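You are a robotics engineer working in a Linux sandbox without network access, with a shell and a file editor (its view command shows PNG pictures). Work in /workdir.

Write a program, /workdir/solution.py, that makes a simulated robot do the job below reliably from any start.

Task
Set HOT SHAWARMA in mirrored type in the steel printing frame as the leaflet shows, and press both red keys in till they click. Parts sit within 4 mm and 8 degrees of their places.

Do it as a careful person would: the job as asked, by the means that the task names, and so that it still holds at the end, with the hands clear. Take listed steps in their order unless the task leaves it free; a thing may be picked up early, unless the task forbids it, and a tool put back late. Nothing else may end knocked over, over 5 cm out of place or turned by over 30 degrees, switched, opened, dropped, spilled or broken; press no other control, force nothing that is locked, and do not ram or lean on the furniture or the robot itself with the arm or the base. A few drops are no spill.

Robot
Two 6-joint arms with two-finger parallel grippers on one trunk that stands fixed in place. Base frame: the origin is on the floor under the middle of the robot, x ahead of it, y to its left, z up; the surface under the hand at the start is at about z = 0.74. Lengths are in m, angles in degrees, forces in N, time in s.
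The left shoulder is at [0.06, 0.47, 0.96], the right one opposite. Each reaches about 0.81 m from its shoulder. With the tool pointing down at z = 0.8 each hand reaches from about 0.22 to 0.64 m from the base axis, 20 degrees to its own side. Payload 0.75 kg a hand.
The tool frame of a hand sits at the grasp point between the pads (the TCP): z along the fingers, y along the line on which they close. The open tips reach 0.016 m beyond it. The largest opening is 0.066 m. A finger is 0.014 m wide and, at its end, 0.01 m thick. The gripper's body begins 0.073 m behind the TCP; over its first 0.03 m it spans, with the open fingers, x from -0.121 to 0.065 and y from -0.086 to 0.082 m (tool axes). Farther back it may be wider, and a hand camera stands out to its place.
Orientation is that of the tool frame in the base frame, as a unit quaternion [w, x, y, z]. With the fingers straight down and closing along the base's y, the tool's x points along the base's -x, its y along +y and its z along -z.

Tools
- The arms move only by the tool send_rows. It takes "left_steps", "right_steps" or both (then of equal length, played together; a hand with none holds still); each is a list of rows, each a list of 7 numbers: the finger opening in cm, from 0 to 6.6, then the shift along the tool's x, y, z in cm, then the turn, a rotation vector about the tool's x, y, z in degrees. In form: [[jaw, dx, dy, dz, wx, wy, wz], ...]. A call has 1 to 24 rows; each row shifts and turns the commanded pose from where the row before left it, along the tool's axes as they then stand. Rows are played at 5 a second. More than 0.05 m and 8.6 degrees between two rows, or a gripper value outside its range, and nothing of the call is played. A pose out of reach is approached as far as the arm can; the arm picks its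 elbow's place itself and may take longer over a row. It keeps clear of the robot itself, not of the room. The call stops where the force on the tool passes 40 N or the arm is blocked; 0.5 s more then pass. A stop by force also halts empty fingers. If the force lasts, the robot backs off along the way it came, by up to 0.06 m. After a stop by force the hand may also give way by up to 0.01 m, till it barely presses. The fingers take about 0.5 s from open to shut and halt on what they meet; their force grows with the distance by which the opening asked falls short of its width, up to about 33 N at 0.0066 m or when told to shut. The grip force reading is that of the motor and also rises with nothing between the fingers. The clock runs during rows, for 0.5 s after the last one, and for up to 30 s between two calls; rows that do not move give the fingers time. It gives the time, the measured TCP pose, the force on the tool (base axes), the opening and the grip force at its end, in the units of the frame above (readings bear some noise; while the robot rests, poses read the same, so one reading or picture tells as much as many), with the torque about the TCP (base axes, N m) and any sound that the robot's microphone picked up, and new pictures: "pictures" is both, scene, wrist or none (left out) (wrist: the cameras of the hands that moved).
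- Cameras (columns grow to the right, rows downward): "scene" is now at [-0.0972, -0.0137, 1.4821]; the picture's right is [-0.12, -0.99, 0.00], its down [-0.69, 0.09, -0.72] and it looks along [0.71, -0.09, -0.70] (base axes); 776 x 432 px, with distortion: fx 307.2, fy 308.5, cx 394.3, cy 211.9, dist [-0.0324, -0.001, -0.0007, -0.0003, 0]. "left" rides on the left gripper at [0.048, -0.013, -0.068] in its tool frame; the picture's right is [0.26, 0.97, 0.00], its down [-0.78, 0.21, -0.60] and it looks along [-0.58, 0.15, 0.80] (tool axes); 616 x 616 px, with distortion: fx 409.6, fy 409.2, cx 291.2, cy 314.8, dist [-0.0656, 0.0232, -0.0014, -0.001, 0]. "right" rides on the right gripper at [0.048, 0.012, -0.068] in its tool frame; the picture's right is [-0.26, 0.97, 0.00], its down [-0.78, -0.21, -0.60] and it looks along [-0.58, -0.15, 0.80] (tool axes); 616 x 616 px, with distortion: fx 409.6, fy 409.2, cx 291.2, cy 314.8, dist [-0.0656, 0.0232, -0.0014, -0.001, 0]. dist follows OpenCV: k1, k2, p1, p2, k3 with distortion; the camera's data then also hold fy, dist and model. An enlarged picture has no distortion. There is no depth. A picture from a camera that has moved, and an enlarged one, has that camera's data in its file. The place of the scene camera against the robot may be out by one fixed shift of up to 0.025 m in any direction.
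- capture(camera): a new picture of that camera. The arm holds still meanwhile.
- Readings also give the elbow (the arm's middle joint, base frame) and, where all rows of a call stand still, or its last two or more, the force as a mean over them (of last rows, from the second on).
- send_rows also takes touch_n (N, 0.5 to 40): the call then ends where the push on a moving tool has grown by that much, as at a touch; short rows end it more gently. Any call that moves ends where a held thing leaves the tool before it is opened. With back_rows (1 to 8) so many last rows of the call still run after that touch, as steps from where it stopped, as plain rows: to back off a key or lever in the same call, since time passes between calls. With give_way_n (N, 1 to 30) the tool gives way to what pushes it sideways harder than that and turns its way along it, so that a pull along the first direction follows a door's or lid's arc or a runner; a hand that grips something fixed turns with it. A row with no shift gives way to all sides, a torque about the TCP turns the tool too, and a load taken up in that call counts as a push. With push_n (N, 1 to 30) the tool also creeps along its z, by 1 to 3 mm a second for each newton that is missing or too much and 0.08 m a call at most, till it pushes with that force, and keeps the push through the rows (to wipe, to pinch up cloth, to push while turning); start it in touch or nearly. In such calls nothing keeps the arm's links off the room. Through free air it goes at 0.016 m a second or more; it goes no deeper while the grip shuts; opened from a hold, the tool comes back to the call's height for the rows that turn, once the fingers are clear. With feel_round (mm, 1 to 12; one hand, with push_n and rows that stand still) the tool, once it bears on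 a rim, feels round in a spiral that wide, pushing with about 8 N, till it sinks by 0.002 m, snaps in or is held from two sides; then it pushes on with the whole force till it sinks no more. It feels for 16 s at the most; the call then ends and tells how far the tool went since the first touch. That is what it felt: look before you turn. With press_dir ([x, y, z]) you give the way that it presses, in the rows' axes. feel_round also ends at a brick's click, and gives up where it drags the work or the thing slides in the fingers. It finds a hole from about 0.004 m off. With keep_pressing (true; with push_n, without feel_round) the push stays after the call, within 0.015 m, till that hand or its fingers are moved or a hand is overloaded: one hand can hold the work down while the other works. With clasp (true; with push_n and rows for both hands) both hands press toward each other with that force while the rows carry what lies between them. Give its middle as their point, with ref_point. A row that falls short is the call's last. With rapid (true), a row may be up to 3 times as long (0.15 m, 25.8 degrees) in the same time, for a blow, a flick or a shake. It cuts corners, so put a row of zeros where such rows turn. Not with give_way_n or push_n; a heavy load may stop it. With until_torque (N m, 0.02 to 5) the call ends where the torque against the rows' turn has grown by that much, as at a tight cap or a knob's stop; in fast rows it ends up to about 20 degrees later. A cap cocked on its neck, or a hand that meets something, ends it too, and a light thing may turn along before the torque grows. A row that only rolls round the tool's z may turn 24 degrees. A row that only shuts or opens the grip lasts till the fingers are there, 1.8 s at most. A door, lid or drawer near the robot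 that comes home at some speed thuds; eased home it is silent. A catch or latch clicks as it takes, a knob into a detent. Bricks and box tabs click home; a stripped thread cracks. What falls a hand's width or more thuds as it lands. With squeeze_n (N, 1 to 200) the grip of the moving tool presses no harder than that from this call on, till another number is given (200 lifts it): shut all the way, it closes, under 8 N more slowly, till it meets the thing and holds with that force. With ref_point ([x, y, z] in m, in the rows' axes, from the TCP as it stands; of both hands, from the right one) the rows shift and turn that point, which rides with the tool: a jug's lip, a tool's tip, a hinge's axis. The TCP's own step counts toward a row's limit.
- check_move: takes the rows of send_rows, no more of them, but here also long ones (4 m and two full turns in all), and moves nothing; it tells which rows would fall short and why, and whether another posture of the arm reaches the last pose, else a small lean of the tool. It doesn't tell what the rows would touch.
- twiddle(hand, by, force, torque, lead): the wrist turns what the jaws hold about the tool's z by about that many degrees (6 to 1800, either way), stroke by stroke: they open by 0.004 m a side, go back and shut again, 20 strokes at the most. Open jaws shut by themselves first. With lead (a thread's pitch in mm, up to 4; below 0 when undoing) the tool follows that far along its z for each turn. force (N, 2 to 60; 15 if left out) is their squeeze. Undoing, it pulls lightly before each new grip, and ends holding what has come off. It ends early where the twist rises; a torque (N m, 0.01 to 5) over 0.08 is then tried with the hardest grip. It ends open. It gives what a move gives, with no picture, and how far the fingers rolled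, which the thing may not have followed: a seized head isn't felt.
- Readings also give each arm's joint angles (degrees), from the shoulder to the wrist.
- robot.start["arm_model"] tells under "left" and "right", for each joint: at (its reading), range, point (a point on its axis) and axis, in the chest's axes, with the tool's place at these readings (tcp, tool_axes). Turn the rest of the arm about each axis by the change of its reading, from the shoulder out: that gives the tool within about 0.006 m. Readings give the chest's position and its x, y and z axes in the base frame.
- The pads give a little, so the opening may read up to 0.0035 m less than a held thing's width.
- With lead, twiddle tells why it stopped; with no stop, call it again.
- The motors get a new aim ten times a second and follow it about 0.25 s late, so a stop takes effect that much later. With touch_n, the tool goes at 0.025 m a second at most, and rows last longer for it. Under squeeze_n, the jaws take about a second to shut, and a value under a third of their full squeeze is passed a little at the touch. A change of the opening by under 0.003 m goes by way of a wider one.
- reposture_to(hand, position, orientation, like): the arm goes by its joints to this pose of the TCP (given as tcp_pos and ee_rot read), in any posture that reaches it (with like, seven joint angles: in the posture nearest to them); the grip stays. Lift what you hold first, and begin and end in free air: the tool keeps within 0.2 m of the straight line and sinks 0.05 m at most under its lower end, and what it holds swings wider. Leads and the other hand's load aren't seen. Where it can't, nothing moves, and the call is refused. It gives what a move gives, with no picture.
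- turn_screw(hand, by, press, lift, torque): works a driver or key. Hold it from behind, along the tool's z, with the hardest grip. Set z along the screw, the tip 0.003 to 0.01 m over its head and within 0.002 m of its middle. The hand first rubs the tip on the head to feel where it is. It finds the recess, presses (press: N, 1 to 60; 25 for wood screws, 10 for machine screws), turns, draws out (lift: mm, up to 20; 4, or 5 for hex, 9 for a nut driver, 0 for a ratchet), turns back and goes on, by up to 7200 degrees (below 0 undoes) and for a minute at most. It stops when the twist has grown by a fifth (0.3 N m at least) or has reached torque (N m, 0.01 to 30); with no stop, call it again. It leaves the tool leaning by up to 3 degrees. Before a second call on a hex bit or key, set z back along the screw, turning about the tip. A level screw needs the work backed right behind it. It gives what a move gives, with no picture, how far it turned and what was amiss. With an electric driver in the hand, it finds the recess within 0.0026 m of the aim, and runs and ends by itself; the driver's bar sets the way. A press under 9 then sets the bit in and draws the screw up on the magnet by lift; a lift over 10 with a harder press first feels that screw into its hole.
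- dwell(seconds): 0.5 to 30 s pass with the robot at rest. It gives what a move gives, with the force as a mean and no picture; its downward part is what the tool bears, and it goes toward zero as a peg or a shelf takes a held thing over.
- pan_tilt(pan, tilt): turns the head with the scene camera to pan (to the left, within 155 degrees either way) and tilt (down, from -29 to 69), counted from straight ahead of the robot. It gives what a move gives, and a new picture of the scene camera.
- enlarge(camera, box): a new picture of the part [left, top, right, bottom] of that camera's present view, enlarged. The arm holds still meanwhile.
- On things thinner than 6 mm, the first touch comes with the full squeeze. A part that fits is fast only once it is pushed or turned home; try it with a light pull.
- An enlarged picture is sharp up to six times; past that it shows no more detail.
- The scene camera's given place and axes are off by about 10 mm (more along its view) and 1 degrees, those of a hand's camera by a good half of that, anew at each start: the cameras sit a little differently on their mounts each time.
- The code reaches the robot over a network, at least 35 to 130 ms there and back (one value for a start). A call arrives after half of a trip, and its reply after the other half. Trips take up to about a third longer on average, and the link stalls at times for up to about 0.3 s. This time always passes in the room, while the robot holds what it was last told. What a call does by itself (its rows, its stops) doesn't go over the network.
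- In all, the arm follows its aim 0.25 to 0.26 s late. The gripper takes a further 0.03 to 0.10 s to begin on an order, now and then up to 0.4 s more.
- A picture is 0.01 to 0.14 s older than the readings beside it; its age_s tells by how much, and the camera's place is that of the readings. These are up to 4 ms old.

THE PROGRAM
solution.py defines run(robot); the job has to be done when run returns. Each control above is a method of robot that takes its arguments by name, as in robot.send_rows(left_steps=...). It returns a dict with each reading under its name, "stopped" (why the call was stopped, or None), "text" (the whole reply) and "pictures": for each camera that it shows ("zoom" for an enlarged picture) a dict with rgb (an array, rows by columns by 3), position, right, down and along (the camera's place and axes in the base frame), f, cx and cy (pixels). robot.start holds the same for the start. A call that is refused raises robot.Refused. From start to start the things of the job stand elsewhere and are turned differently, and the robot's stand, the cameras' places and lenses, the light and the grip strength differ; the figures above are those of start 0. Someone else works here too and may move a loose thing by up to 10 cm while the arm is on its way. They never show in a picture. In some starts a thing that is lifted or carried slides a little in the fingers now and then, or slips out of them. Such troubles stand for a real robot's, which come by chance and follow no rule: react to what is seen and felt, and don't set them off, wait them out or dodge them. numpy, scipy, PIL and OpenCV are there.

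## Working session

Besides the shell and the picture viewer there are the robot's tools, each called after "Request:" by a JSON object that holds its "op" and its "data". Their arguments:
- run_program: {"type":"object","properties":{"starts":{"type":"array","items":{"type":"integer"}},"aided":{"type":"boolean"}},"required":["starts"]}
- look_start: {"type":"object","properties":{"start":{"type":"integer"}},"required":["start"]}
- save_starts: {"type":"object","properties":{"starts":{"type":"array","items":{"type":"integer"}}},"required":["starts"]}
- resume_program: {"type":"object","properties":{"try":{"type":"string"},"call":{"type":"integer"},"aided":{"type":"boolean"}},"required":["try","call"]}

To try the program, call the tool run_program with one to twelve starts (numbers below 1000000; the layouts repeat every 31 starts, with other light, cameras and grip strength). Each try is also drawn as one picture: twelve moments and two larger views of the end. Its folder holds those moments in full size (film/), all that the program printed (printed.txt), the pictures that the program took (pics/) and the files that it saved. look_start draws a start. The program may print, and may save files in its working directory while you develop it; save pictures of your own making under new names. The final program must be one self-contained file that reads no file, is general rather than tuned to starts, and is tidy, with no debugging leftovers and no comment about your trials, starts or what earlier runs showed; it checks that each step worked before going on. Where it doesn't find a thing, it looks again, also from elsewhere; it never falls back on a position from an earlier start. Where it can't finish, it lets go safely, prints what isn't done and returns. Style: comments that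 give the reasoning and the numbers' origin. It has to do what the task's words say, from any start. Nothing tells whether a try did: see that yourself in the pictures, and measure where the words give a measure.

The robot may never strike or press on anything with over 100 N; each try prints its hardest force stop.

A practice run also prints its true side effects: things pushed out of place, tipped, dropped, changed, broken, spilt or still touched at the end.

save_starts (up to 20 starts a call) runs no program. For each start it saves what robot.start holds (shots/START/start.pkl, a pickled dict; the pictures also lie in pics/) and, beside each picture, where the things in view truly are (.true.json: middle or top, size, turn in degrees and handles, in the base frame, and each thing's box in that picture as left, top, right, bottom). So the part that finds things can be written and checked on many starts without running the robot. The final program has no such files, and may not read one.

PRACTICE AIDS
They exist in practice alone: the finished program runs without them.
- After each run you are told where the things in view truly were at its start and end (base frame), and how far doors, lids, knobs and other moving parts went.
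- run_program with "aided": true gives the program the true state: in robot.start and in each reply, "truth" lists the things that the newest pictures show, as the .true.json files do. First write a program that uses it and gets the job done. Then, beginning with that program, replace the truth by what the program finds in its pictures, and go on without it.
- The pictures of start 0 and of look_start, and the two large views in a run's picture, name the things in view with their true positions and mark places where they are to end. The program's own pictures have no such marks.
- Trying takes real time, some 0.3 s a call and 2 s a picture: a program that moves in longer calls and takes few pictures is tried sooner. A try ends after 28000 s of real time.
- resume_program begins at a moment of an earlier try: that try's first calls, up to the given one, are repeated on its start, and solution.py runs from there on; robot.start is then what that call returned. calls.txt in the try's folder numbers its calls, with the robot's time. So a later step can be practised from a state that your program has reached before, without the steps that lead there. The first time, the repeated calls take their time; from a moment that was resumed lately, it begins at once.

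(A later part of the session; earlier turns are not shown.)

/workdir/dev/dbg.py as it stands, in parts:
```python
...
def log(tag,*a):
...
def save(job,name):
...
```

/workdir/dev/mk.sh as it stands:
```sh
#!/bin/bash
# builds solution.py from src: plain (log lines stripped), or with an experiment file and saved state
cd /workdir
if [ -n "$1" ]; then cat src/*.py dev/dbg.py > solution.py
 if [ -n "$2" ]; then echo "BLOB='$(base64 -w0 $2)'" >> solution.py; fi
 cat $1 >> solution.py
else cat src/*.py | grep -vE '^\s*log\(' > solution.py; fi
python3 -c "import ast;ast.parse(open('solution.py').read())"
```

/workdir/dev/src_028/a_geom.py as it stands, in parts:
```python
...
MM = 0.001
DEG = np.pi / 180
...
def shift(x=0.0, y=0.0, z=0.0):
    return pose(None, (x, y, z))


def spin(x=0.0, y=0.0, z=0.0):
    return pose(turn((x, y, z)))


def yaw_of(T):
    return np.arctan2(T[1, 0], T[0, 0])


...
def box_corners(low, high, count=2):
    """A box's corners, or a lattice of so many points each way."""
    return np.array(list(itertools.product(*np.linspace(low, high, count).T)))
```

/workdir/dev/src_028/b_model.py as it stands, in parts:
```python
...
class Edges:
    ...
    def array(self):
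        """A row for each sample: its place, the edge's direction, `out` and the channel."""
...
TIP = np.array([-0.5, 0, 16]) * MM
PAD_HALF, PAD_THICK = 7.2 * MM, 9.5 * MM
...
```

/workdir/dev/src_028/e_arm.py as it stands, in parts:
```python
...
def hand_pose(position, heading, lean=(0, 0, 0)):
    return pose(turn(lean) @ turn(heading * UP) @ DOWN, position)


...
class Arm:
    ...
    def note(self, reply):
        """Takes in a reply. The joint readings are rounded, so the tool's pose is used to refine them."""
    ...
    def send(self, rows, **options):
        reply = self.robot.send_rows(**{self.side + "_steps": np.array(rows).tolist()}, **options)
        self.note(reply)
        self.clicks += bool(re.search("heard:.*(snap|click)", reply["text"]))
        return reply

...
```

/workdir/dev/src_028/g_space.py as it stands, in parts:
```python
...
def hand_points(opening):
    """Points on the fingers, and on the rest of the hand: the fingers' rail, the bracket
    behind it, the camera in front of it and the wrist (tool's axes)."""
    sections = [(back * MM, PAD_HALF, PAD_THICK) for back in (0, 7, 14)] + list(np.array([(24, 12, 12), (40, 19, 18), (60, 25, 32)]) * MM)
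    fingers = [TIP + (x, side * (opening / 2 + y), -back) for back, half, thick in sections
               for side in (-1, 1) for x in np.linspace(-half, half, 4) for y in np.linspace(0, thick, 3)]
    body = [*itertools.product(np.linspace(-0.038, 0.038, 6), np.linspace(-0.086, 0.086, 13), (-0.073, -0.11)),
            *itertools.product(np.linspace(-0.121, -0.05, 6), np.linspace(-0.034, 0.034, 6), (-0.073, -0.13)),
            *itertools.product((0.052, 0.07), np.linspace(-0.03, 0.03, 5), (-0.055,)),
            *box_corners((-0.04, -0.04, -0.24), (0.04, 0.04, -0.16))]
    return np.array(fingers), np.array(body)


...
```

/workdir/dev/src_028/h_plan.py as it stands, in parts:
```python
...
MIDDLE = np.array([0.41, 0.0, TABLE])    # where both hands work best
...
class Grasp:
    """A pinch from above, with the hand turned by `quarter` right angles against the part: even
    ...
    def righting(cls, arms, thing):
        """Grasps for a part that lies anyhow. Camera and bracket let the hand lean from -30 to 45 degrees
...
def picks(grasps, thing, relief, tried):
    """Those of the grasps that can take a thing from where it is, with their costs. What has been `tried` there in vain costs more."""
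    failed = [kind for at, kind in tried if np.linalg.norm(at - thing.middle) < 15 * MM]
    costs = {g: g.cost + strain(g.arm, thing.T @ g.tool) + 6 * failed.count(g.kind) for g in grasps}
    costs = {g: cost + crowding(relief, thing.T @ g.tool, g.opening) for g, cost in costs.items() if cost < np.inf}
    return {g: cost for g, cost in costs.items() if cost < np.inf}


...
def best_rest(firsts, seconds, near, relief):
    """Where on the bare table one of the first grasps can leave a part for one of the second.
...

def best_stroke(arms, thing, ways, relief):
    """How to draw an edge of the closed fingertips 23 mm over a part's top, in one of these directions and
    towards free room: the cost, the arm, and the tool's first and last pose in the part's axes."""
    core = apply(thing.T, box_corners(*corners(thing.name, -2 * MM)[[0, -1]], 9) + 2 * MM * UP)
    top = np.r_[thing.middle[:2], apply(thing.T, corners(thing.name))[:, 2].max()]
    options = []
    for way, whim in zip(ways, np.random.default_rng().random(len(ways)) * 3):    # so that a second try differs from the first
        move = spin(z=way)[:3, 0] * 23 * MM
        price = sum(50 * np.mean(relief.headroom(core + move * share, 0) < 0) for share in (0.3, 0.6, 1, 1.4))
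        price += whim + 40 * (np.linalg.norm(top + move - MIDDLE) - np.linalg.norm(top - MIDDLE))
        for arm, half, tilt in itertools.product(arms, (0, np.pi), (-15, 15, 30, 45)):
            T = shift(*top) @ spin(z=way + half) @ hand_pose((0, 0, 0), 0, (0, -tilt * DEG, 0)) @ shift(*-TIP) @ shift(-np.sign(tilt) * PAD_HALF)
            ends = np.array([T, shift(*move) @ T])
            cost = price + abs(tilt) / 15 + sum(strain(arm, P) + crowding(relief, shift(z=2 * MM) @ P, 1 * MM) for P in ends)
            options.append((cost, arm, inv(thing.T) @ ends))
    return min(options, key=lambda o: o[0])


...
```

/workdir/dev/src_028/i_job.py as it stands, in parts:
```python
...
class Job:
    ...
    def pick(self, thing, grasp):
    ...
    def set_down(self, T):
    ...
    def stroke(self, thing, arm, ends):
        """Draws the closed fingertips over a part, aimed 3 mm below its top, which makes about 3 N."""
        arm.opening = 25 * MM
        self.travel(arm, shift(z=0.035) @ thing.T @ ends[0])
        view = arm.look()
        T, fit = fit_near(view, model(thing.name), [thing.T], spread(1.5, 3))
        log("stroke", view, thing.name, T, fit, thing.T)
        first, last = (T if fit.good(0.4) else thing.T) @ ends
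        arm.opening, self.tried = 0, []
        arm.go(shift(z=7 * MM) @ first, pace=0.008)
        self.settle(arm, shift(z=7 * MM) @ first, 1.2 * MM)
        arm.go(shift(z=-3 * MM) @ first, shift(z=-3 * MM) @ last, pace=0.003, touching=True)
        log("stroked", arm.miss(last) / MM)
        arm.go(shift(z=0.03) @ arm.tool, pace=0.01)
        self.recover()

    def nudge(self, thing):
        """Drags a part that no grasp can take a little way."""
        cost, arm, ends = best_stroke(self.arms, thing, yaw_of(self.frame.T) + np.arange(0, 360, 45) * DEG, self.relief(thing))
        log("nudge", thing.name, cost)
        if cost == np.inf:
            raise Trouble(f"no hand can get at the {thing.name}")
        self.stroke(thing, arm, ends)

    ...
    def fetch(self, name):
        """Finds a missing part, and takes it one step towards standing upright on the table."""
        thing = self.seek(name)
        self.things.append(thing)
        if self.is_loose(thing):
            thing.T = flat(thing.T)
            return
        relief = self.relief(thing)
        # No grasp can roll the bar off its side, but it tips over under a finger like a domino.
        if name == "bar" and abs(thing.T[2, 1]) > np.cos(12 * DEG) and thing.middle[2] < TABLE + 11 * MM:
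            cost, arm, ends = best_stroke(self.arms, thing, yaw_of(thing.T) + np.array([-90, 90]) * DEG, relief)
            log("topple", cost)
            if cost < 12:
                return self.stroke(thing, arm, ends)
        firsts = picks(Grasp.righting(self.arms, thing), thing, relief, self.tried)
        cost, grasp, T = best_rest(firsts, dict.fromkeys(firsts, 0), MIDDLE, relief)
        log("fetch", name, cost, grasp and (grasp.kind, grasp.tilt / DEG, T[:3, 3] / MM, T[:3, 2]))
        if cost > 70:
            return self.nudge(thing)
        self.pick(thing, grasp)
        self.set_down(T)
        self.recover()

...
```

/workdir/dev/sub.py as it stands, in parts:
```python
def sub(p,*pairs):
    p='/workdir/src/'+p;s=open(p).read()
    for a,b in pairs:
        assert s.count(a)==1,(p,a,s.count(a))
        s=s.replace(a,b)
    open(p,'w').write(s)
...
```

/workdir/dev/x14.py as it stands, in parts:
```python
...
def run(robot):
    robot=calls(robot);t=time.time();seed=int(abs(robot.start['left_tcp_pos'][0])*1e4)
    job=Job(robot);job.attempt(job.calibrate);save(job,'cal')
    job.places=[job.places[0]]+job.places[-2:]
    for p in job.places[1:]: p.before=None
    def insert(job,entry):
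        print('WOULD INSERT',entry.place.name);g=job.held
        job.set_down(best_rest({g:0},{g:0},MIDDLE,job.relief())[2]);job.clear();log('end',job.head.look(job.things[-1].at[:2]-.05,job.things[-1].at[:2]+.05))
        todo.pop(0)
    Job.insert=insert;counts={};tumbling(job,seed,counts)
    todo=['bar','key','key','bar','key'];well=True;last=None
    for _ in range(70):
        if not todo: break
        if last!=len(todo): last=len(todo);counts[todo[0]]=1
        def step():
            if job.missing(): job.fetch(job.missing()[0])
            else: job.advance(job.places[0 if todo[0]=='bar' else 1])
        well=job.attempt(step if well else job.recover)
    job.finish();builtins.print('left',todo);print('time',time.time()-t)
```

View /tmp/a.png

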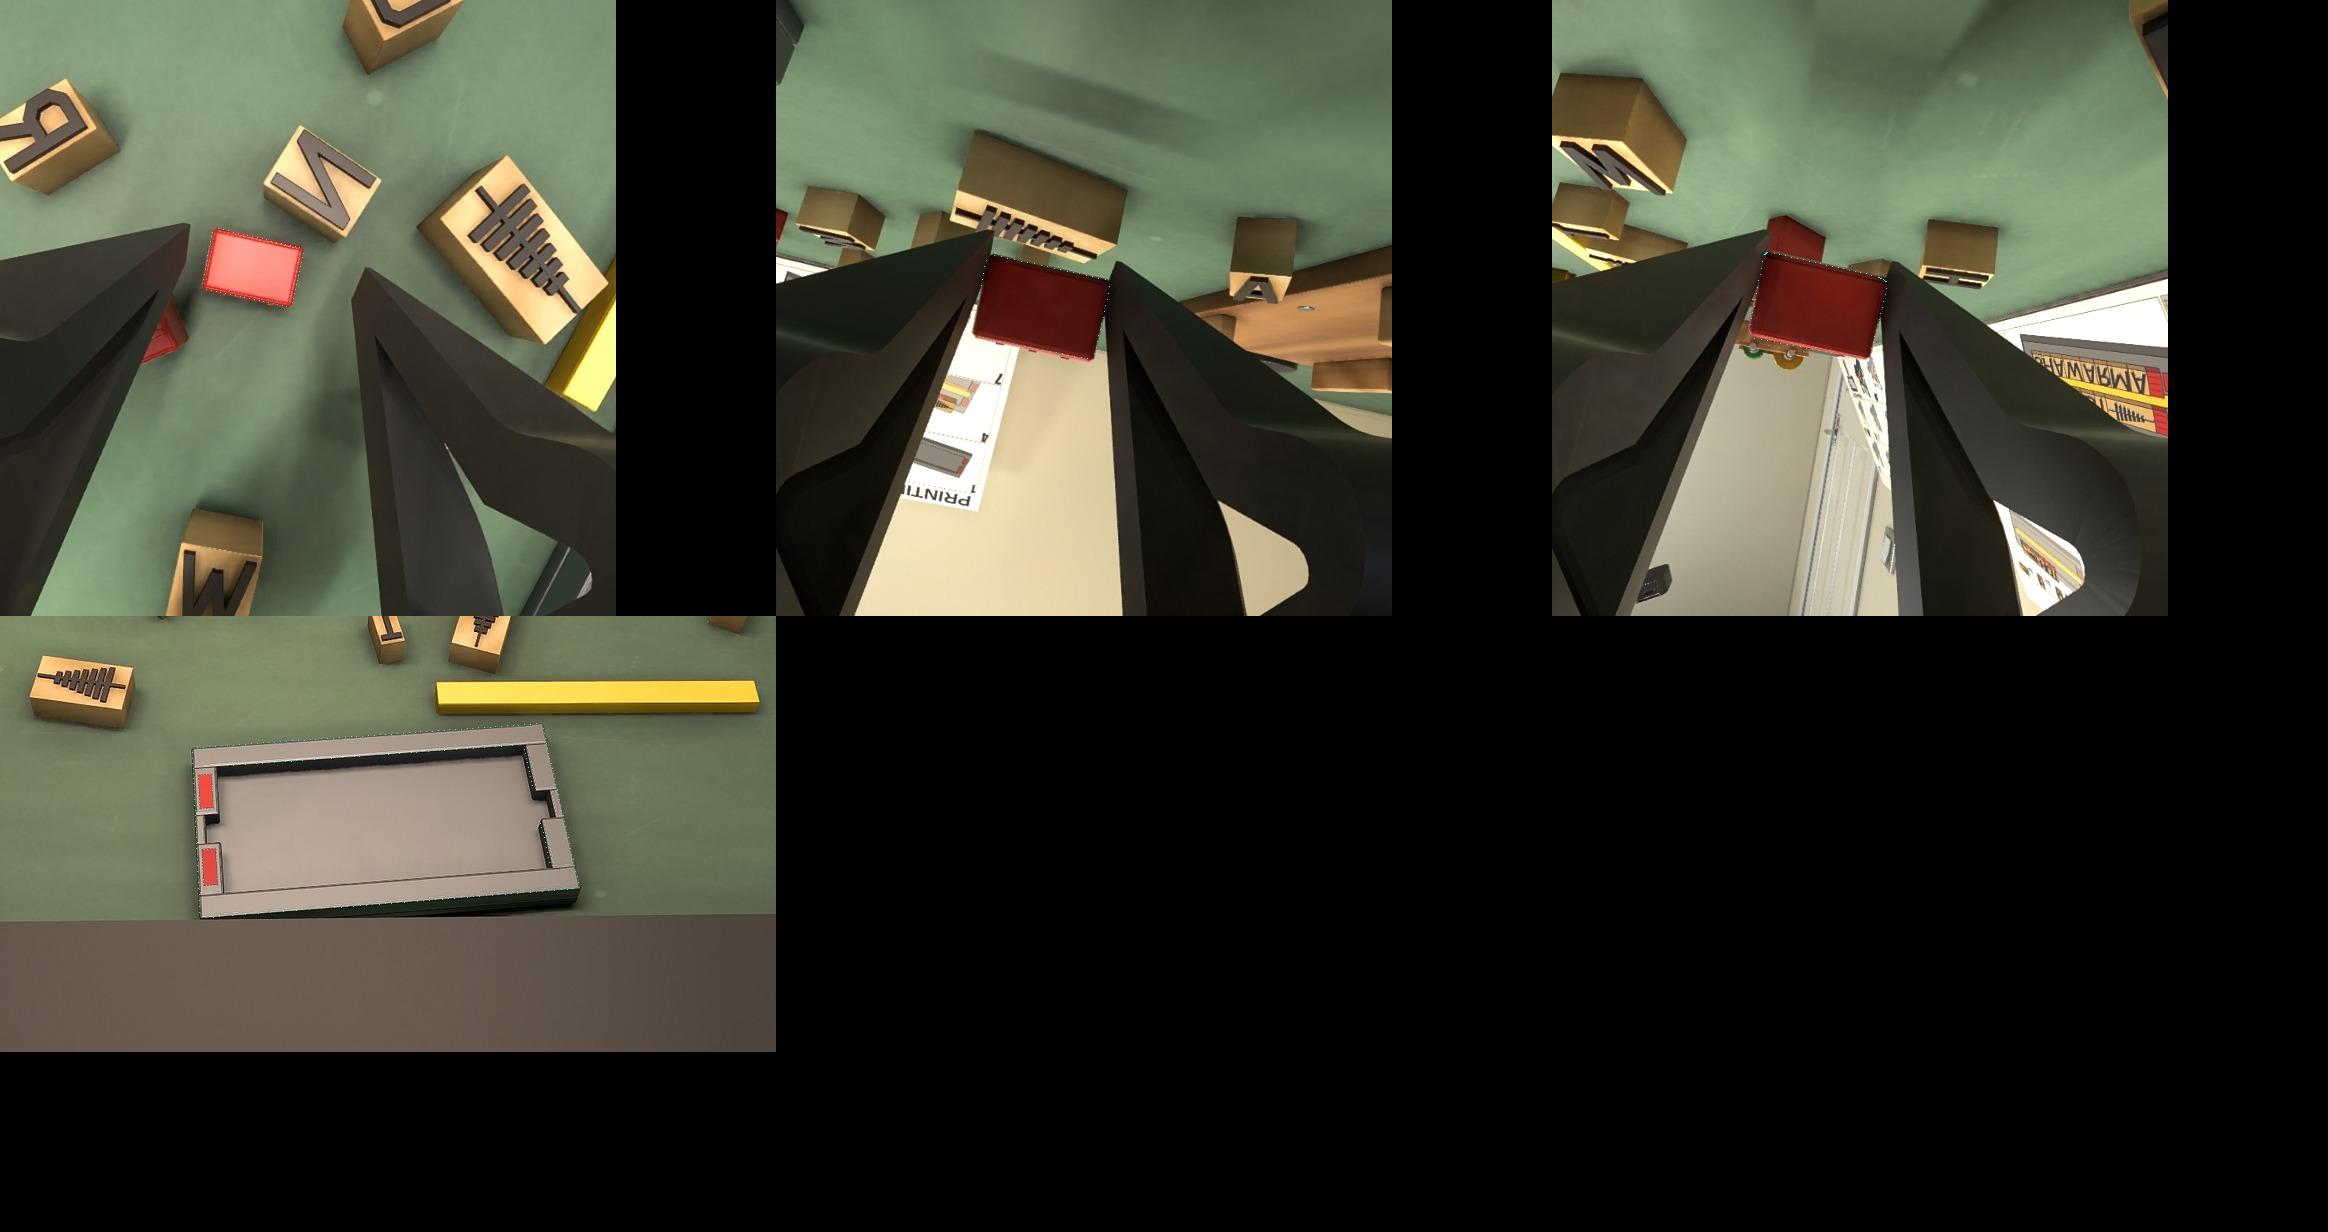

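```bash
cd /workdir/dev; cat > /tmp/e.py <<'E'
from sub import *
sub('g_space.py',("box_corners((-0.04, -0.04, -0.24), (0.04, 0.04, -0.16))","box_corners((-0.06, -0.06, -0.24), (0.06, 0.06, -0.16))"))
sub('e_arm.py',("""        self.note(reply)
        self.clicks""","""        self.note(reply)
        log("STOP", reply["stopped"], self.force, len(rows), self.opening / MM) if reply["stopped"] else 0
        self.clicks"""))
sub('h_plan.py',('''def best_stroke(arms, thing, ways, relief):
    """How to draw an edge of the closed fingertips 23 mm over a part's top, in one of these directions and
    towards free room: the cost, the arm, and the tool's first and last pose in the part's axes."""
''','''def best_stroke(arms, thing, ways, relief, tipping=False):
    """How to draw an edge of the closed fingertips 23 mm over a part's top, in one of these directions and
    towards free room: the cost, the arm, and the tool's first and last pose in the part's axes. Touched in its
    middle a part slides. It tips if touched 3 mm further on, by fingers that leave its rear edge room to rise."""
'''),
("""            T = shift(*top) @ spin(z=way + half) @ hand_pose((0, 0, 0), 0, (0, -tilt * DEG, 0)) @ shift(*-TIP) @ shift(-np.sign(tilt) * PAD_HALF)
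""","""            if tipping and tilt * np.cos(half) < 0:
                continue
            touch = shift(*top) @ spin(z=way) @ shift(3 * MM * tipping) @ spin(z=half)
            T = touch @ hand_pose((0, 0, 0), 0, (0, -tilt * DEG, 0)) @ shift(*-TIP) @ shift(-np.sign(tilt) * PAD_HALF)
"""))
sub('i_job.py',("yaw_of(thing.T) + np.array([-90, 90]) * DEG, relief)","yaw_of(thing.T) + np.array([-90, 90]) * DEG, relief, tipping=True)"),
('''"""Draws the closed fingertips over a part, aimed 3 mm below its top, which makes about 3 N."""''','''"""Draws the closed fingertips over a part, aimed 3 to 5 mm below its top, which makes as many newtons."""'''),
("shift(z=-3 * MM) @ last","shift(z=-5 * MM) @ last"),
("""        firsts = picks(Grasp.righting(self.arms, thing), thing, relief, self.tried)
        cost, grasp, T = best_rest(firsts, dict.fromkeys(firsts, 0), MIDDLE, relief)
        log("fetch", name, cost, grasp and (grasp.kind, grasp.tilt / DEG, T[:3, 3] / MM, T[:3, 2]))
        if cost > 70:
            return self.nudge(thing)
        self.pick(thing, grasp)
        self.set_down(T)
""","""        grasps = Grasp.righting(self.arms, thing)
        firsts = picks(grasps, thing, relief, self.tried)
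        cost, grasp, T = best_rest(firsts, dict.fromkeys(firsts, 0), MIDDLE, relief)
        log("fetch", name, cost, grasp and (grasp.kind, grasp.tilt / DEG, T[:3, 3] / MM, T[:3, 2]))
        if cost > 70:
            return self.nudge(thing)
        # If there is no room here for the grasps that would right it, it is taken to where there is.
        better = {other: other.cost for other in grasps if other.lie[2, 2] > grasp.lie[2, 2] + 0.5}
        for other in better:
            other.lie = grasp.lie
        roomy = best_rest({grasp: 0}, better, MIDDLE, relief)[2]
        log("roomy", len(better), roomy is not None and (roomy[:3, 3] / MM, roomy[:3, 2]))
        self.pick(thing, grasp)
        self.set_down(T if roomy is None else roomy)
"""))
E
PYTHONPATH=. python3 /tmp/e.py; grep -n "^TIP\|^PAD\|TIP =" ../src/*.py; cat x8.py drop.py x12.py
```

```text
../src/b_model.py:191:TIP = np.array([-0.5, 0, 16]) * MM
../src/b_model.py:192:PAD_HALF, PAD_THICK = 7.2 * MM, 9.5 * MM
def run(robot):
    robot=calls(robot);t=time.time()
    job=Job(robot);job.attempt(job.calibrate);save(job,'cal')
    job.work();job.finish();builtins.print('FAILED' if job.undone() else 'DONE',job.undone(),job.faults);save(job,'end')
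    print('time',time.time()-t)
    judge(robot)

def dropping(job,seed,which):
    """lets the part go at a random moment of its first carry"""
    rng=np.random.default_rng(seed);send=Arm.send;S=dict(done=set(),wait=None)
    def s(arm,rows,**o):
        k=sum(p.part is not None for p in job.places)
        if job.held and k in which and k not in S['done'] and sys._getframe(1).f_code.co_name=='follow':
            if S['wait'] is None: S['wait']=rng.integers(0,2)
            if S['wait']==0:
                S['done'].add(k);S['wait']=None;rows=np.array(rows);i=rng.integers(len(rows)//3,len(rows))
                before=arm.aim(arm.q,arm.lead);rows=rows[:i+3];rows[i:,0]=min(6.6,job.held.width*100+1.2);send(arm,rows,**o);send(arm,[[0]*7])
                for r in rows: before=before@from_twist(np.r_[r[1:4]/100,r[4:]*DEG])
                q=arm.chain.inverse(before,arm.q);arm.lead=q-arm.q+arm.DROOP*arm.chain.forward(arm.q)[2]
                print('DROP',job.held.name,arm.tool[:3,3]/MM);raise Trouble('the held thing left the tool')
            S['wait']-=1
        return send(arm,rows,**o)
    Arm.send=s
import sys
def run(robot):
    robot=calls(robot);t=time.time();seed=int(abs(robot.start['left_tcp_pos'][0])*1e4)
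    job=Job(robot);job.attempt(job.calibrate);save(job,'cal')
    dropping(job,seed,set(np.random.default_rng(seed).choice(16,6,replace=False)))
    job.work();job.finish();builtins.print('FAILED' if job.undone() else 'DONE',job.undone());save(job,'end')
    judge(robot)
```

```bash
cd /workdir; sed -e 's/\*58\*DEG/*72*DEG/' -e "s/todo=\['bar','key','key','bar','key'\]/todo=['bar','bar','key','bar','key','bar','key','bar']/" -e 's/range(70)/range(90)/' dev/x14.py > dev/x15.py; dev/mk.sh dev/x15.py
```

```text
(no output)
```

Request:
{"op": "run_program", "data": {"starts": [71,72,73,74], "aided": true}}

```text
start 71: the program ran to its end; ended at 860 s after 575 calls; force stops 0; side effects: none; picture: runs/029_start71/film.png
truly, at the start (base frame, m): steel printing frame middle [0.31, 0.005, 0.749], turned -90.0 degrees; yellow spacing bar middle [0.347, -0.17, 0.746], turned 1.0 degrees; spit picture block middle [0.554, 0.252, 0.752], turned 62.0 degrees; letter h block middle [0.41, -0.12, 0.752], turned 128.0 degrees; letter o block middle [0.451, -0.013, 0.752], turned -64.0 degrees; letter t block middle [0.253, -0.121, 0.752], turned 92.0 degrees; spit picture block middle [0.296, 0.197, 0.752], turned -113.0 degrees; letter s block middle [0.355, 0.18, 0.752], turned -117.0 degrees; letter h block middle [0.501, -0.227, 0.752], turned -21.0 degrees; letter a block middle [0.356, 0.241, 0.752], turned -41.0 degrees; letter w block middle [0.557, -0.187, 0.752], turned -49.0 degrees; letter a block middle [0.424, -0.216, 0.752], turned 62.0 degrees; letter r block middle [0.402, -0.06, 0.752], turned -78.0 degrees; letter m block middle [0.584, 0.064, 0.752], turned -165.0 degrees; letter a block middle [0.406, 0.115, 0.752],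 turned 133.0 degrees; red locking key middle [0.521, 0.052, 0.75], turned -156.0 degrees
truly, at the end (base frame, m): steel printing frame middle [0.31, 0.005, 0.749], turned -90.0 degrees; yellow spacing bar middle [0.451, -0.129, 0.746], turned -150.0 degrees; spit picture block middle [0.554, 0.252, 0.752], turned 62.0 degrees; letter h block middle [0.406, -0.088, 0.752], turned 117.0 degrees; letter o block middle [0.451, -0.013, 0.752], turned -64.0 degrees; letter t block middle [0.254, -0.11, 0.752], turned 87.0 degrees; spit picture block middle [0.296, 0.197, 0.752], turned -113.0 degrees; letter s block middle [0.355, 0.18, 0.752], turned -117.0 degrees; letter h block middle [0.501, -0.227, 0.752], turned -21.0 degrees; letter a block middle [0.356, 0.241, 0.752], turned -41.0 degrees; letter w block middle [0.557, -0.187, 0.752], turned -49.0 degrees; letter a block middle [0.424, -0.216, 0.752], turned 62.0 degrees; letter r block middle [0.402, -0.06, 0.752], turned -78.0 degrees; letter m block middle [0.584, 0.064, 0.752], turned -165.0 degrees; letter a block middle [0.406, 0.115, 0.752], turned 133.0 degrees; red locking key middle [0.521, 0.052, 0.75], turned -156.0 degrees
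left []

start 72: the program ran to its end; ended at 1213 s after 752 calls; force stops 0; side effects: type n was pushed out of place; picture: runs/029_start72/film.png
truly, at the start (base frame, m): steel printing frame middle [0.345, 0.011, 0.749], turned -99.0 degrees; yellow spacing bar middle [0.448, -0.173, 0.746], turned -178.0 degrees; spit picture block middle [0.48, 0.072, 0.752], turned 130.0 degrees; letter h block middle [0.383, -0.224, 0.752], turned 76.0 degrees; letter o block middle [0.542, 0.222, 0.752], turned -75.0 degrees; letter t block middle [0.544, -0.114, 0.752], turned -157.0 degrees; spit picture block middle [0.463, 0.231, 0.752], turned -17.0 degrees; letter s block middle [0.639, 0.112, 0.752], turned -33.0 degrees; letter h block middle [0.534, 0.157, 0.752], turned 127.0 degrees; letter a block middle [0.383, 0.182, 0.752], turned -74.0 degrees; letter w block middle [0.668, -0.153, 0.752], turned -113.0 degrees; letter a block middle [0.571, -0.22, 0.752], turned 54.0 degrees; letter r block middle [0.468, 0.143, 0.752], turned 144.0 degrees; letter m block middle [0.63, -0.057, 0.752], turned -33.0 degrees; letter a block middle [0.592, 0.113, 0.752], turned 93.0 degrees; red locking key middle [0.645, 0.229, 0.75], turned -161.0 degrees
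truly, at the end (base frame, m): steel printing frame middle [0.345, 0.011, 0.749], turned -99.0 degrees; yellow spacing bar middle [0.431, -0.053, 0.746], turned -120.0 degrees; spit picture block middle [0.552, 0.007, 0.752], turned 132.0 degrees; letter h block middle [0.383, -0.224, 0.752], turned 76.0 degrees; letter o block middle [0.542, 0.222, 0.752], turned -75.0 degrees; letter t block middle [0.589, -0.157, 0.752], turned -146.0 degrees; spit picture block middle [0.463, 0.231, 0.752], turned -17.0 degrees; letter s block middle [0.639, 0.112, 0.752], turned -33.0 degrees; letter h block middle [0.534, 0.157, 0.752], turned 127.0 degrees; letter a block middle [0.383, 0.182, 0.752], turned -74.0 degrees; letter w block middle [0.668, -0.153, 0.752], turned -113.0 degrees; letter a block middle [0.571, -0.22, 0.752], turned 54.0 degrees; letter r block middle [0.468, 0.143, 0.752], turned 144.0 degrees; letter m block middle [0.63, -0.057, 0.752], turned -33.0 degrees; letter a block middle [0.592, 0.113, 0.752], turned 93.0 degrees; red locking key middle [0.687, 0.27, 0.747], turned 2.0 degrees
left []

start 73: the program ran to its end; ended at 1016 s after 705 calls; force stops 0; side effects: type e tipped; type e was pushed out of place; picture: runs/029_start73/film.png
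truly, at the start (base frame, m): steel printing frame middle [0.285, -0.039, 0.749], turned -89.0 degrees; yellow spacing bar middle [0.32, -0.253, 0.746], turned 2.0 degrees; spit picture block middle [0.446, -0.181, 0.752], turned 178.0 degrees; letter h block middle [0.522, -0.034, 0.752], turned -140.0 degrees; letter o block middle [0.612, 0.204, 0.752], turned -74.0 degrees; letter t block middle [0.463, -0.269, 0.752], turned 24.0 degrees; spit picture block middle [0.32, 0.177, 0.752], turned -116.0 degrees; letter s block middle [0.441, -0.054, 0.752], turned 9.0 degrees; letter h block middle [0.605, -0.04, 0.752], turned 76.0 degrees; letter a block middle [0.468, 0.0, 0.752], turned -166.0 degrees; letter w block middle [0.379, -0.083, 0.752], turned 158.0 degrees; letter a block middle [0.52, -0.235, 0.752], turned -133.0 degrees; letter r block middle [0.308, -0.183, 0.752], turned 147.0 degrees; letter m block middle [0.405, 0.203, 0.752], turned -167.0 degrees; letter a block middle [0.377, 0.076, 0.752], turned -38.0 degrees; red locking key middle [0.412, -0.011, 0.75], turned 110.0 degrees
truly, at the end (base frame, m): steel printing frame middle [0.285, -0.039, 0.749], turned -89.0 degrees; yellow spacing bar middle [0.469, -0.164, 0.746], turned -180.0 degrees; spit picture block middle [0.368, -0.226, 0.752], turned 177.0 degrees; letter h block middle [0.522, -0.034, 0.752], turned -140.0 degrees; letter o block middle [0.612, 0.204, 0.752], turned -74.0 degrees; letter t block middle [0.463, -0.269, 0.752], turned 24.0 degrees; spit picture block middle [0.32, 0.177, 0.752], turned -116.0 degrees; letter s block middle [0.441, -0.054, 0.752], turned 9.0 degrees; letter h block middle [0.605, -0.04, 0.752], turned 76.0 degrees; letter a block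 middle [0.468, 0.0, 0.752], turned -166.0 degrees; letter w block middle [0.377, -0.093, 0.752], turned 159.0 degrees; letter a block middle [0.52, -0.235, 0.752], turned -133.0 degrees; letter r block middle [0.308, -0.183, 0.752], turned 147.0 degrees; letter m block middle [0.405, 0.203, 0.752], turned -167.0 degrees; letter a block middle [0.365, 0.094, 0.752], turned -43.0 degrees; red locking key middle [0.363, 0.058, 0.75], turned 116.0 degrees
left []

start 74: the program ran to its end; ended at 996 s after 704 calls; force stops 0; side effects: none; picture: runs/029_start74/film.png
truly, at the start (base frame, m): steel printing frame middle [0.346, 0.037, 0.749], turned 113.0 degrees; yellow spacing bar middle [0.398, -0.158, 0.746], turned -20.0 degrees; spit picture block middle [0.545, -0.212, 0.752], turned 79.0 degrees; letter h block middle [0.604, -0.242, 0.752], turned -167.0 degrees; letter o block middle [0.463, 0.24, 0.752], turned -48.0 degrees; letter t block middle [0.533, -0.081, 0.752], turned -126.0 degrees; spit picture block middle [0.387, 0.209, 0.752], turned -40.0 degrees; letter s block middle [0.454, -0.24, 0.752], turned 110.0 degrees; letter h block middle [0.6, 0.171, 0.752], turned -40.0 degrees; letter a block middle [0.574, 0.075, 0.752], turned 112.0 degrees; letter w block middle [0.628, -0.176, 0.752], turned 106.0 degrees; letter a block middle [0.604, -0.082, 0.752], turned 9.0 degrees; letter r block middle [0.469, 0.129, 0.752], turned 107.0 degrees; letter m block middle [0.378, 0.273, 0.752], turned -89.0 degrees; letter a block middle [0.525, 0.13, 0.752], turned 98.0 degrees; red locking key middle [0.232, 0.258, 0.75], turned -138.0 degrees
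truly, at the end (base frame, m): steel printing frame middle [0.345, 0.037, 0.749], turned 113.0 degrees; yellow spacing bar middle [0.39, -0.11, 0.746], turned 180.0 degrees; spit picture block middle [0.545, -0.212, 0.752], turned 79.0 degrees; letter h block middle [0.604, -0.242, 0.752], turned -167.0 degrees; letter o block middle [0.463, 0.24, 0.752], turned -48.0 degrees; letter t block middle [0.533, -0.081, 0.752], turned -126.0 degrees; spit picture block middle [0.387, 0.209, 0.752], turned -40.0 degrees; letter s block middle [0.454, -0.24, 0.752], turned 110.0 degrees; letter h block middle [0.6, 0.171, 0.752], turned -40.0 degrees; letter a block middle [0.574, 0.075, 0.752], turned 112.0 degrees; letter w block middle [0.628, -0.176, 0.752], turned 106.0 degrees; letter a block middle [0.604, -0.082, 0.752], turned 9.0 degrees; letter r block middle [0.469, 0.129, 0.752], turned 107.0 degrees; letter m block middle [0.378, 0.273, 0.752], turned -89.0 degrees; letter a block middle [0.525, 0.13, 0.752], turned 98.0 degrees; red locking key middle [0.232, 0.258, 0.75], turned -138.0 degrees
left []
```

```bash
cd /workdir; for s in 71 72 73 74; do echo == $s; grep -E "DROP|topple|stroked|locate|fetch|Trouble: [^t]|Trouble: th|roomy|STOP|nudge|grip|miss" runs/029_start$s/log.txt | sed 's/np.float64//g; s/array//g' | cut -c1-140; done
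```

```text
== 71
DROP bar
DROP bar
DROP key
locate key [434.2 135.8 746.9] [-2.3 -9.7 -0.3] 1038 977 1
fetch key 8.9 (('left', 0, (-1.0), 1, (0.0)), 45.0, ([430. ,  32.6, 741.8]), ([-0. , -0.3,  1. ]))
roomy 0 False
DROP bar
DROP key
Trouble: the key does not stand as it seemed to
locate key [422.5  24.2 746.4] [ 4.7 -8.8  0.3] 1056 984 2
fetch key 25.9 (('left', 2, (0.0), 0, (0.0)), 0.0, ([420.,  50., 747.]), ([-1., -0.,  0.]))
roomy 36 (([405. ,  41.3, 747. ]), ([0.5, 0.9, 0. ]))
locate key [412.5  49.  746.5] [4.9 8.7 0.3] 1071 1005 1
fetch key 3.6 (('left', 0, (0.0), 0, (0.0)), -29.999999999999996, ([411.3,  52.2, 741.8]), ([-0.1, -0.2,  1. ]))
roomy 0 False
STOP stopped in row 2 (left hand): the held thing left the tool; the commanded pose is now the measured one [-2.2  1.  -0.5] 2 0.0
Trouble: stopped in row 2 (left hand): the held thing left the tool; the commanded pose is now the measured one
locate key [381.2  57.2 746.5] [-4.5 -8.9 -0.4] 1013 929 0
fetch key 29.2 (('left', 3, (1.0), 0, (0.0)), 0.0, ([401.3,  55. , 747. ]), ([ 0.9, -0.5,  0. ]))
roomy 36 (([430.,  60., 747.]), ([-0.,  1.,  0.]))
locate key [432.   68.5 747.7] [ 0.2 10.  -0.7] 1089 980 0
fetch key 7.8 (('right', 2, (1.0), 0, (0.0)), -29.999999999999996, ([ 311.3, -132.2,  741.8]), ([-0.1,  0.2,  1. ]))
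roomy 0 False
DROP bar
locate key [411.2  10.1 748.9] [-0.4  0.4 10. ] 891 823 0
DROP key
locate key [415.   35.1 746.7] [-2.1 -9.8 -0. ] 1063 984 2
fetch key 4.0 (('left', 0, (0.0), 0, (0.0)), -29.999999999999996, ([431.3,  52.2, 741.8]), ([-0.1, -0.2,  1. ]))
roomy 0 False
DROP bar
== 72
DROP bar
locate bar [ 451.4 -159.9  748.5] [ 0.5 10.   0.1] 1831 1778 6
topple 1.0
stroked [-0.  -1.8 -6.1]
locate bar [ 451.2 -164.   748.9] [ -0.6 -10.   -0.3] 1892 1839 11
topple 0.4
stroked [ 0.1 -2.2 -5.2]
locate bar [ 452.6 -170.4  748.7] [ 0.6 10.   0.1] 1880 1843 6
topple 3.1
stroked [ 0.  -2.2 -5.7]
locate bar [ 457.1 -171.1  748.6] [ -0.6 -10.   -0. ] 1895 1850 5
topple 0.3
stroked [ 0.5 -2.3 -5.3]
locate bar [ 459.4 -173.7  749. ] [ -0.6 -10.    0. ] 1881 1833 15
topple 0.9
stroked [ 0.1 -3.  -5.4]
DROP bar
locate key [475.6 -32.2 749.3] [ -0.4   0.1 -10. ] 893 788 0
DROP key
DROP bar
grip -4.9
Trouble: the fingers did not close squarely on the bar
locate bar [ 453.8 -122.7  748.1] [10.  -0.4 -0.4] 2022 1992 8
topple 2.3
stroked [-2.4  1.4 -6.3]
locate bar [ 447.9 -120.3  748. ] [-10.    0.4   0.3] 2265 2225 8
topple 3.5
stroked [ 1.7 -0.4 -5.3]
DROP key
locate bar [451.2 -69.3 745.2] [ 1.2 -0.7  9.9] 2348 2274 27
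locate key [443.2  -6.9 746.4] [ 7.4 -6.7 -0.5] 1076 1013 1
fetch key 26.2 (('left', 2, (0.0), 0, (0.0)), 14.999999999999998, ([421.3,  15. , 747. ]), ([ 0.9, -0.5,  0. ]))
roomy 36 (([450.,  40., 747.]), ([-0., -1.,  0.]))
locate bar [449.4 -72.1 746.3] [ -0.8   0.5 -10. ] 2441 2379 14
Trouble: the key does not stand as it seemed to
locate bar [449.4 -72.  745.7] [ -0.4   0.2 -10. ] 2397 2352 4
locate key [453.3  28.2 746.7] [ -0.2 -10.    0.4] 1022 976 1
fetch key 4.4 (('right', 2, (0.0), 0, (0.0)), -29.999999999999996, ([ 490. , -112.6,  741.8]), ([-0. ,  0.3,  1. ]))
roomy 0 False
locate bar [449.9 -70.8 746.3] [ 0. -0. 10.] 2377 2328 8
DROP bar
DROP key
locate bar [ 470.  -111.4  746.4] [ 0.7 -1.2  9.9] 2095 2042 13
Trouble: the key does not stand as it seemed to
locate bar [ 467.3 -113.   746.3] [ 0.3 -0.6 10. ] 2169 2127 13
locate key [444.1 -62.7 746.7] [ 2.  -9.8  0.3] 1065 990 3
fetch key 11.5 (('left', 0, (0.0), 0, (0.0)), -29.999999999999996, ([470. ,  -7.4, 741.8]), ([-0. , -0.3,  1. ]))
roomy 0 False
locate bar [ 468.3 -112.6  746.2] [ 0.1 -0.2 10. ] 2112 2074 4
DROP bar
locate bar [ 466.8 -113.8  746. ] [-0.3  0.6 10. ] 2142 2108 6
== 73
DROP bar
locate bar [ 323.9 -313.7  747.3] [ -0.   -0.1 -10. ] 2059 2000 10
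DROP bar
Trouble: the bar did not come down flat
Trouble: the bar did not come down flat
DROP key
locate key [ 559.3 -219.7  747.3] [ 4.2 -9.  -1.2] 1001 683 4
locate key [361.6 -77.1 753.8] [3.2 9.5 0. ] 828 774 63
fetch key 8.9 (('left', 3, (0.0), 2, (0.0)), -29.999999999999996, ([411.3,  12.2, 743.9]), ([-0.1, -0.2,  1. ]))
roomy 0 False
DROP bar
DROP key
DROP bar
DROP key
locate key [403.3  64.2 755.4] [ 7.6 -6.5  0.2] 915 839 9
fetch key 25.2 (('left', 0, (0.0), 0, (0.0)), 0.0, ([385. ,  38.7, 755. ]), ([ 0.5, -0.9, -0. ]))
roomy 36 (([400.,  30., 755.]), ([-1.,  0., -0.]))
Trouble: the key does not stand as it seemed to
locate key [ 559.5 -219.4  747.6] [-4.   9.1  1.2] 1101 817 7
fetch key 25.8 (('right', 1, (0.0), 0, (0.0)), 14.999999999999998, ([385. , -21.3, 747. ]), ([ 0.5, -0.9,  0. ]))
roomy 36 (([390., -20., 747.]), ([ 0., -1.,  0.]))
grip 2.2
Trouble: the fingers did not close squarely on the key
locate key [ 559.  -219.8  747. ] [-3.9  9.2  0.3] 1023 622 5
locate key [388.6  30.4 754.6] [-10.   -0.1  -0. ] 831 764 0
fetch key 2.5 (('left', 1, (0.0), 0, (0.0)), -29.999999999999996, ([411.3,  32.2, 743.9]), ([-0.1, -0.2,  1. ]))
roomy 0 False
locate key [408.8  27.  749.5] [  0.2  -0.1 -10. ] 941 876 9
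DROP bar
grip -4.9
Trouble: the fingers did not close squarely on the bar
locate bar [ 457.2 -167.4  746.9] [ 0.8 10.   0.3] 1810 1759 8
topple 2.6
stroked [ 0.7 -1.2 -5.7]
locate bar [ 457.8 -167.6  748.1] [ 0.8 10.  -0.2] 1824 1773 12
topple 2.4
stroked [-1.2 -0.5 -7.2]
locate bar [ 457.6 -171.2  746.1] [-0.  0. 10.] 2154 2100 6
== 74
DROP bar
DROP bar
DROP key
Trouble: the key does not stand as it seemed to
locate key [554.3 337.6 750.8] [ -0.7  -0.4 -10. ] 1036 937 22
fetch key 27.8 (('left', 3, (0.0), 0, (0.0)), -29.999999999999996, ([470. ,  79.7, 759.7]), ([-0. , -1. , -0.3]))
roomy 0 False
locate key [471.1  71.7 754. ] [ -0.2 -10.    0.4] 896 812 10
fetch key 3.8 (('left', 1, (0.0), 0, (0.0)), -29.999999999999996, ([470. ,  72.6, 743.9]), ([ 0. , -0.3,  1. ]))
roomy 0 False
Trouble: the key does not stand as it seemed to
locate key [472.   67.3 749.6] [-0.  -0.3 10. ] 972 900 6
fetch key 28.8 (('left', 1, (0.0), 0, (0.0)), -29.999999999999996, ([470. ,  79.7, 759.7]), ([-0. , -1. , -0.3]))
roomy 0 False
locate key [470.2  76.2 754.7] [ -0.3 -10.    0.3] 923 820 9
fetch key 8.8 (('right', 1, (0.0), 0, (0.0)), 45.0, ([450. ,  27.4, 743.9]), ([-0. ,  0.3,  1. ]))
roomy 0 False
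DROP bar
locate bar [391.7 -93.7 748.8] [ 1.3 -9.9 -0.2] 1889 1781 27
topple 2.5
stroked [ 1.2  0.7 -3.8]
locate bar [392.1 -90.9 749. ] [ 1.3 -9.9  0.2] 1895 1768 31
topple 4.5
stroked [-0.9 -0.4 -5.1]
DROP key
Trouble: the key does not stand as it seemed to
locate key [441.8  33.1 747.6] [-7.1  7.1  0. ] 1075 994 13
fetch key 27.4 (('left', 1, (0.0), 0, (0.0)), 0.0, ([445. ,  98.7, 747. ]), ([ 0.5, -0.9,  0. ]))
roomy 36 (([265. , -41.3, 747. ]), ([ 0.5, -0.9,  0. ]))
locate key [268.4 -50.9 748.6] [ 5.1 -8.6  0.2] 1079 960 30
fetch key 4.6 (('right', 0, (0.0), 0, (0.0)), -29.999999999999996, ([450. ,  27.4, 741.8]), ([0. , 0.3, 1. ]))
roomy 0 False
locate key [451.5  30.7 750.1] [ -0.8   0.3 -10. ] 924 821 18
DROP bar
locate key [448.8  29.9 749.8] [ -0.5  -0.2 -10. ] 939 799 14
DROP key
DROP bar
locate key [447.1  29.4 750.8] [  0.  -0. -10.] 948 795 30
```

```bash
cd /workdir; grep -n -A1 "locate key \[ 559" runs/029_start73/log.txt | cut -c1-100; f=$(grep -A1 "locate key \[ 559.5" runs/029_start73/log.txt | grep -o '#[0-9]*' | tr -d '#'); python3 -c "
from PIL import Image
Image.open('runs/029_start73/s%03d.jpg'%$f).resize((1968,462)).save('/tmp/a.png')"; grep -h "^locate" runs/02[5-9]*/log.txt | awk '{n=NF; printf "%s %.2f\n",$2,$(n-1)/$(n-2)}' | sort -k2 -n | head -24 | tr '\n' ';'
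```

```text
60:locate key [ 559.3 -219.7  747.3] [ 4.2 -9.  -1.2] 1001 683 4
61-stray #26 False
--
141:locate key [ 559.5 -219.4  747.6] [-4.   9.1  1.2] 1101 817 7
142-stray #64 True
--
152:locate key [ 559.  -219.8  747. ] [-3.9  9.2  0.3] 1023 622 5
153-stray #68 False
bar 0.61;key 0.61;bar 0.63;bar 0.63;bar 0.63;bar 0.63;bar 0.64;bar 0.64;bar 0.64;bar 0.64;bar 0.65;bar 0.65;bar 0.65;bar 0.65;bar 0.65;bar 0.65;bar 0.65;bar 0.65;bar 0.66;bar 0.66;bar 0.66;bar 0.66;bar 0.66;bar 0.66;
```

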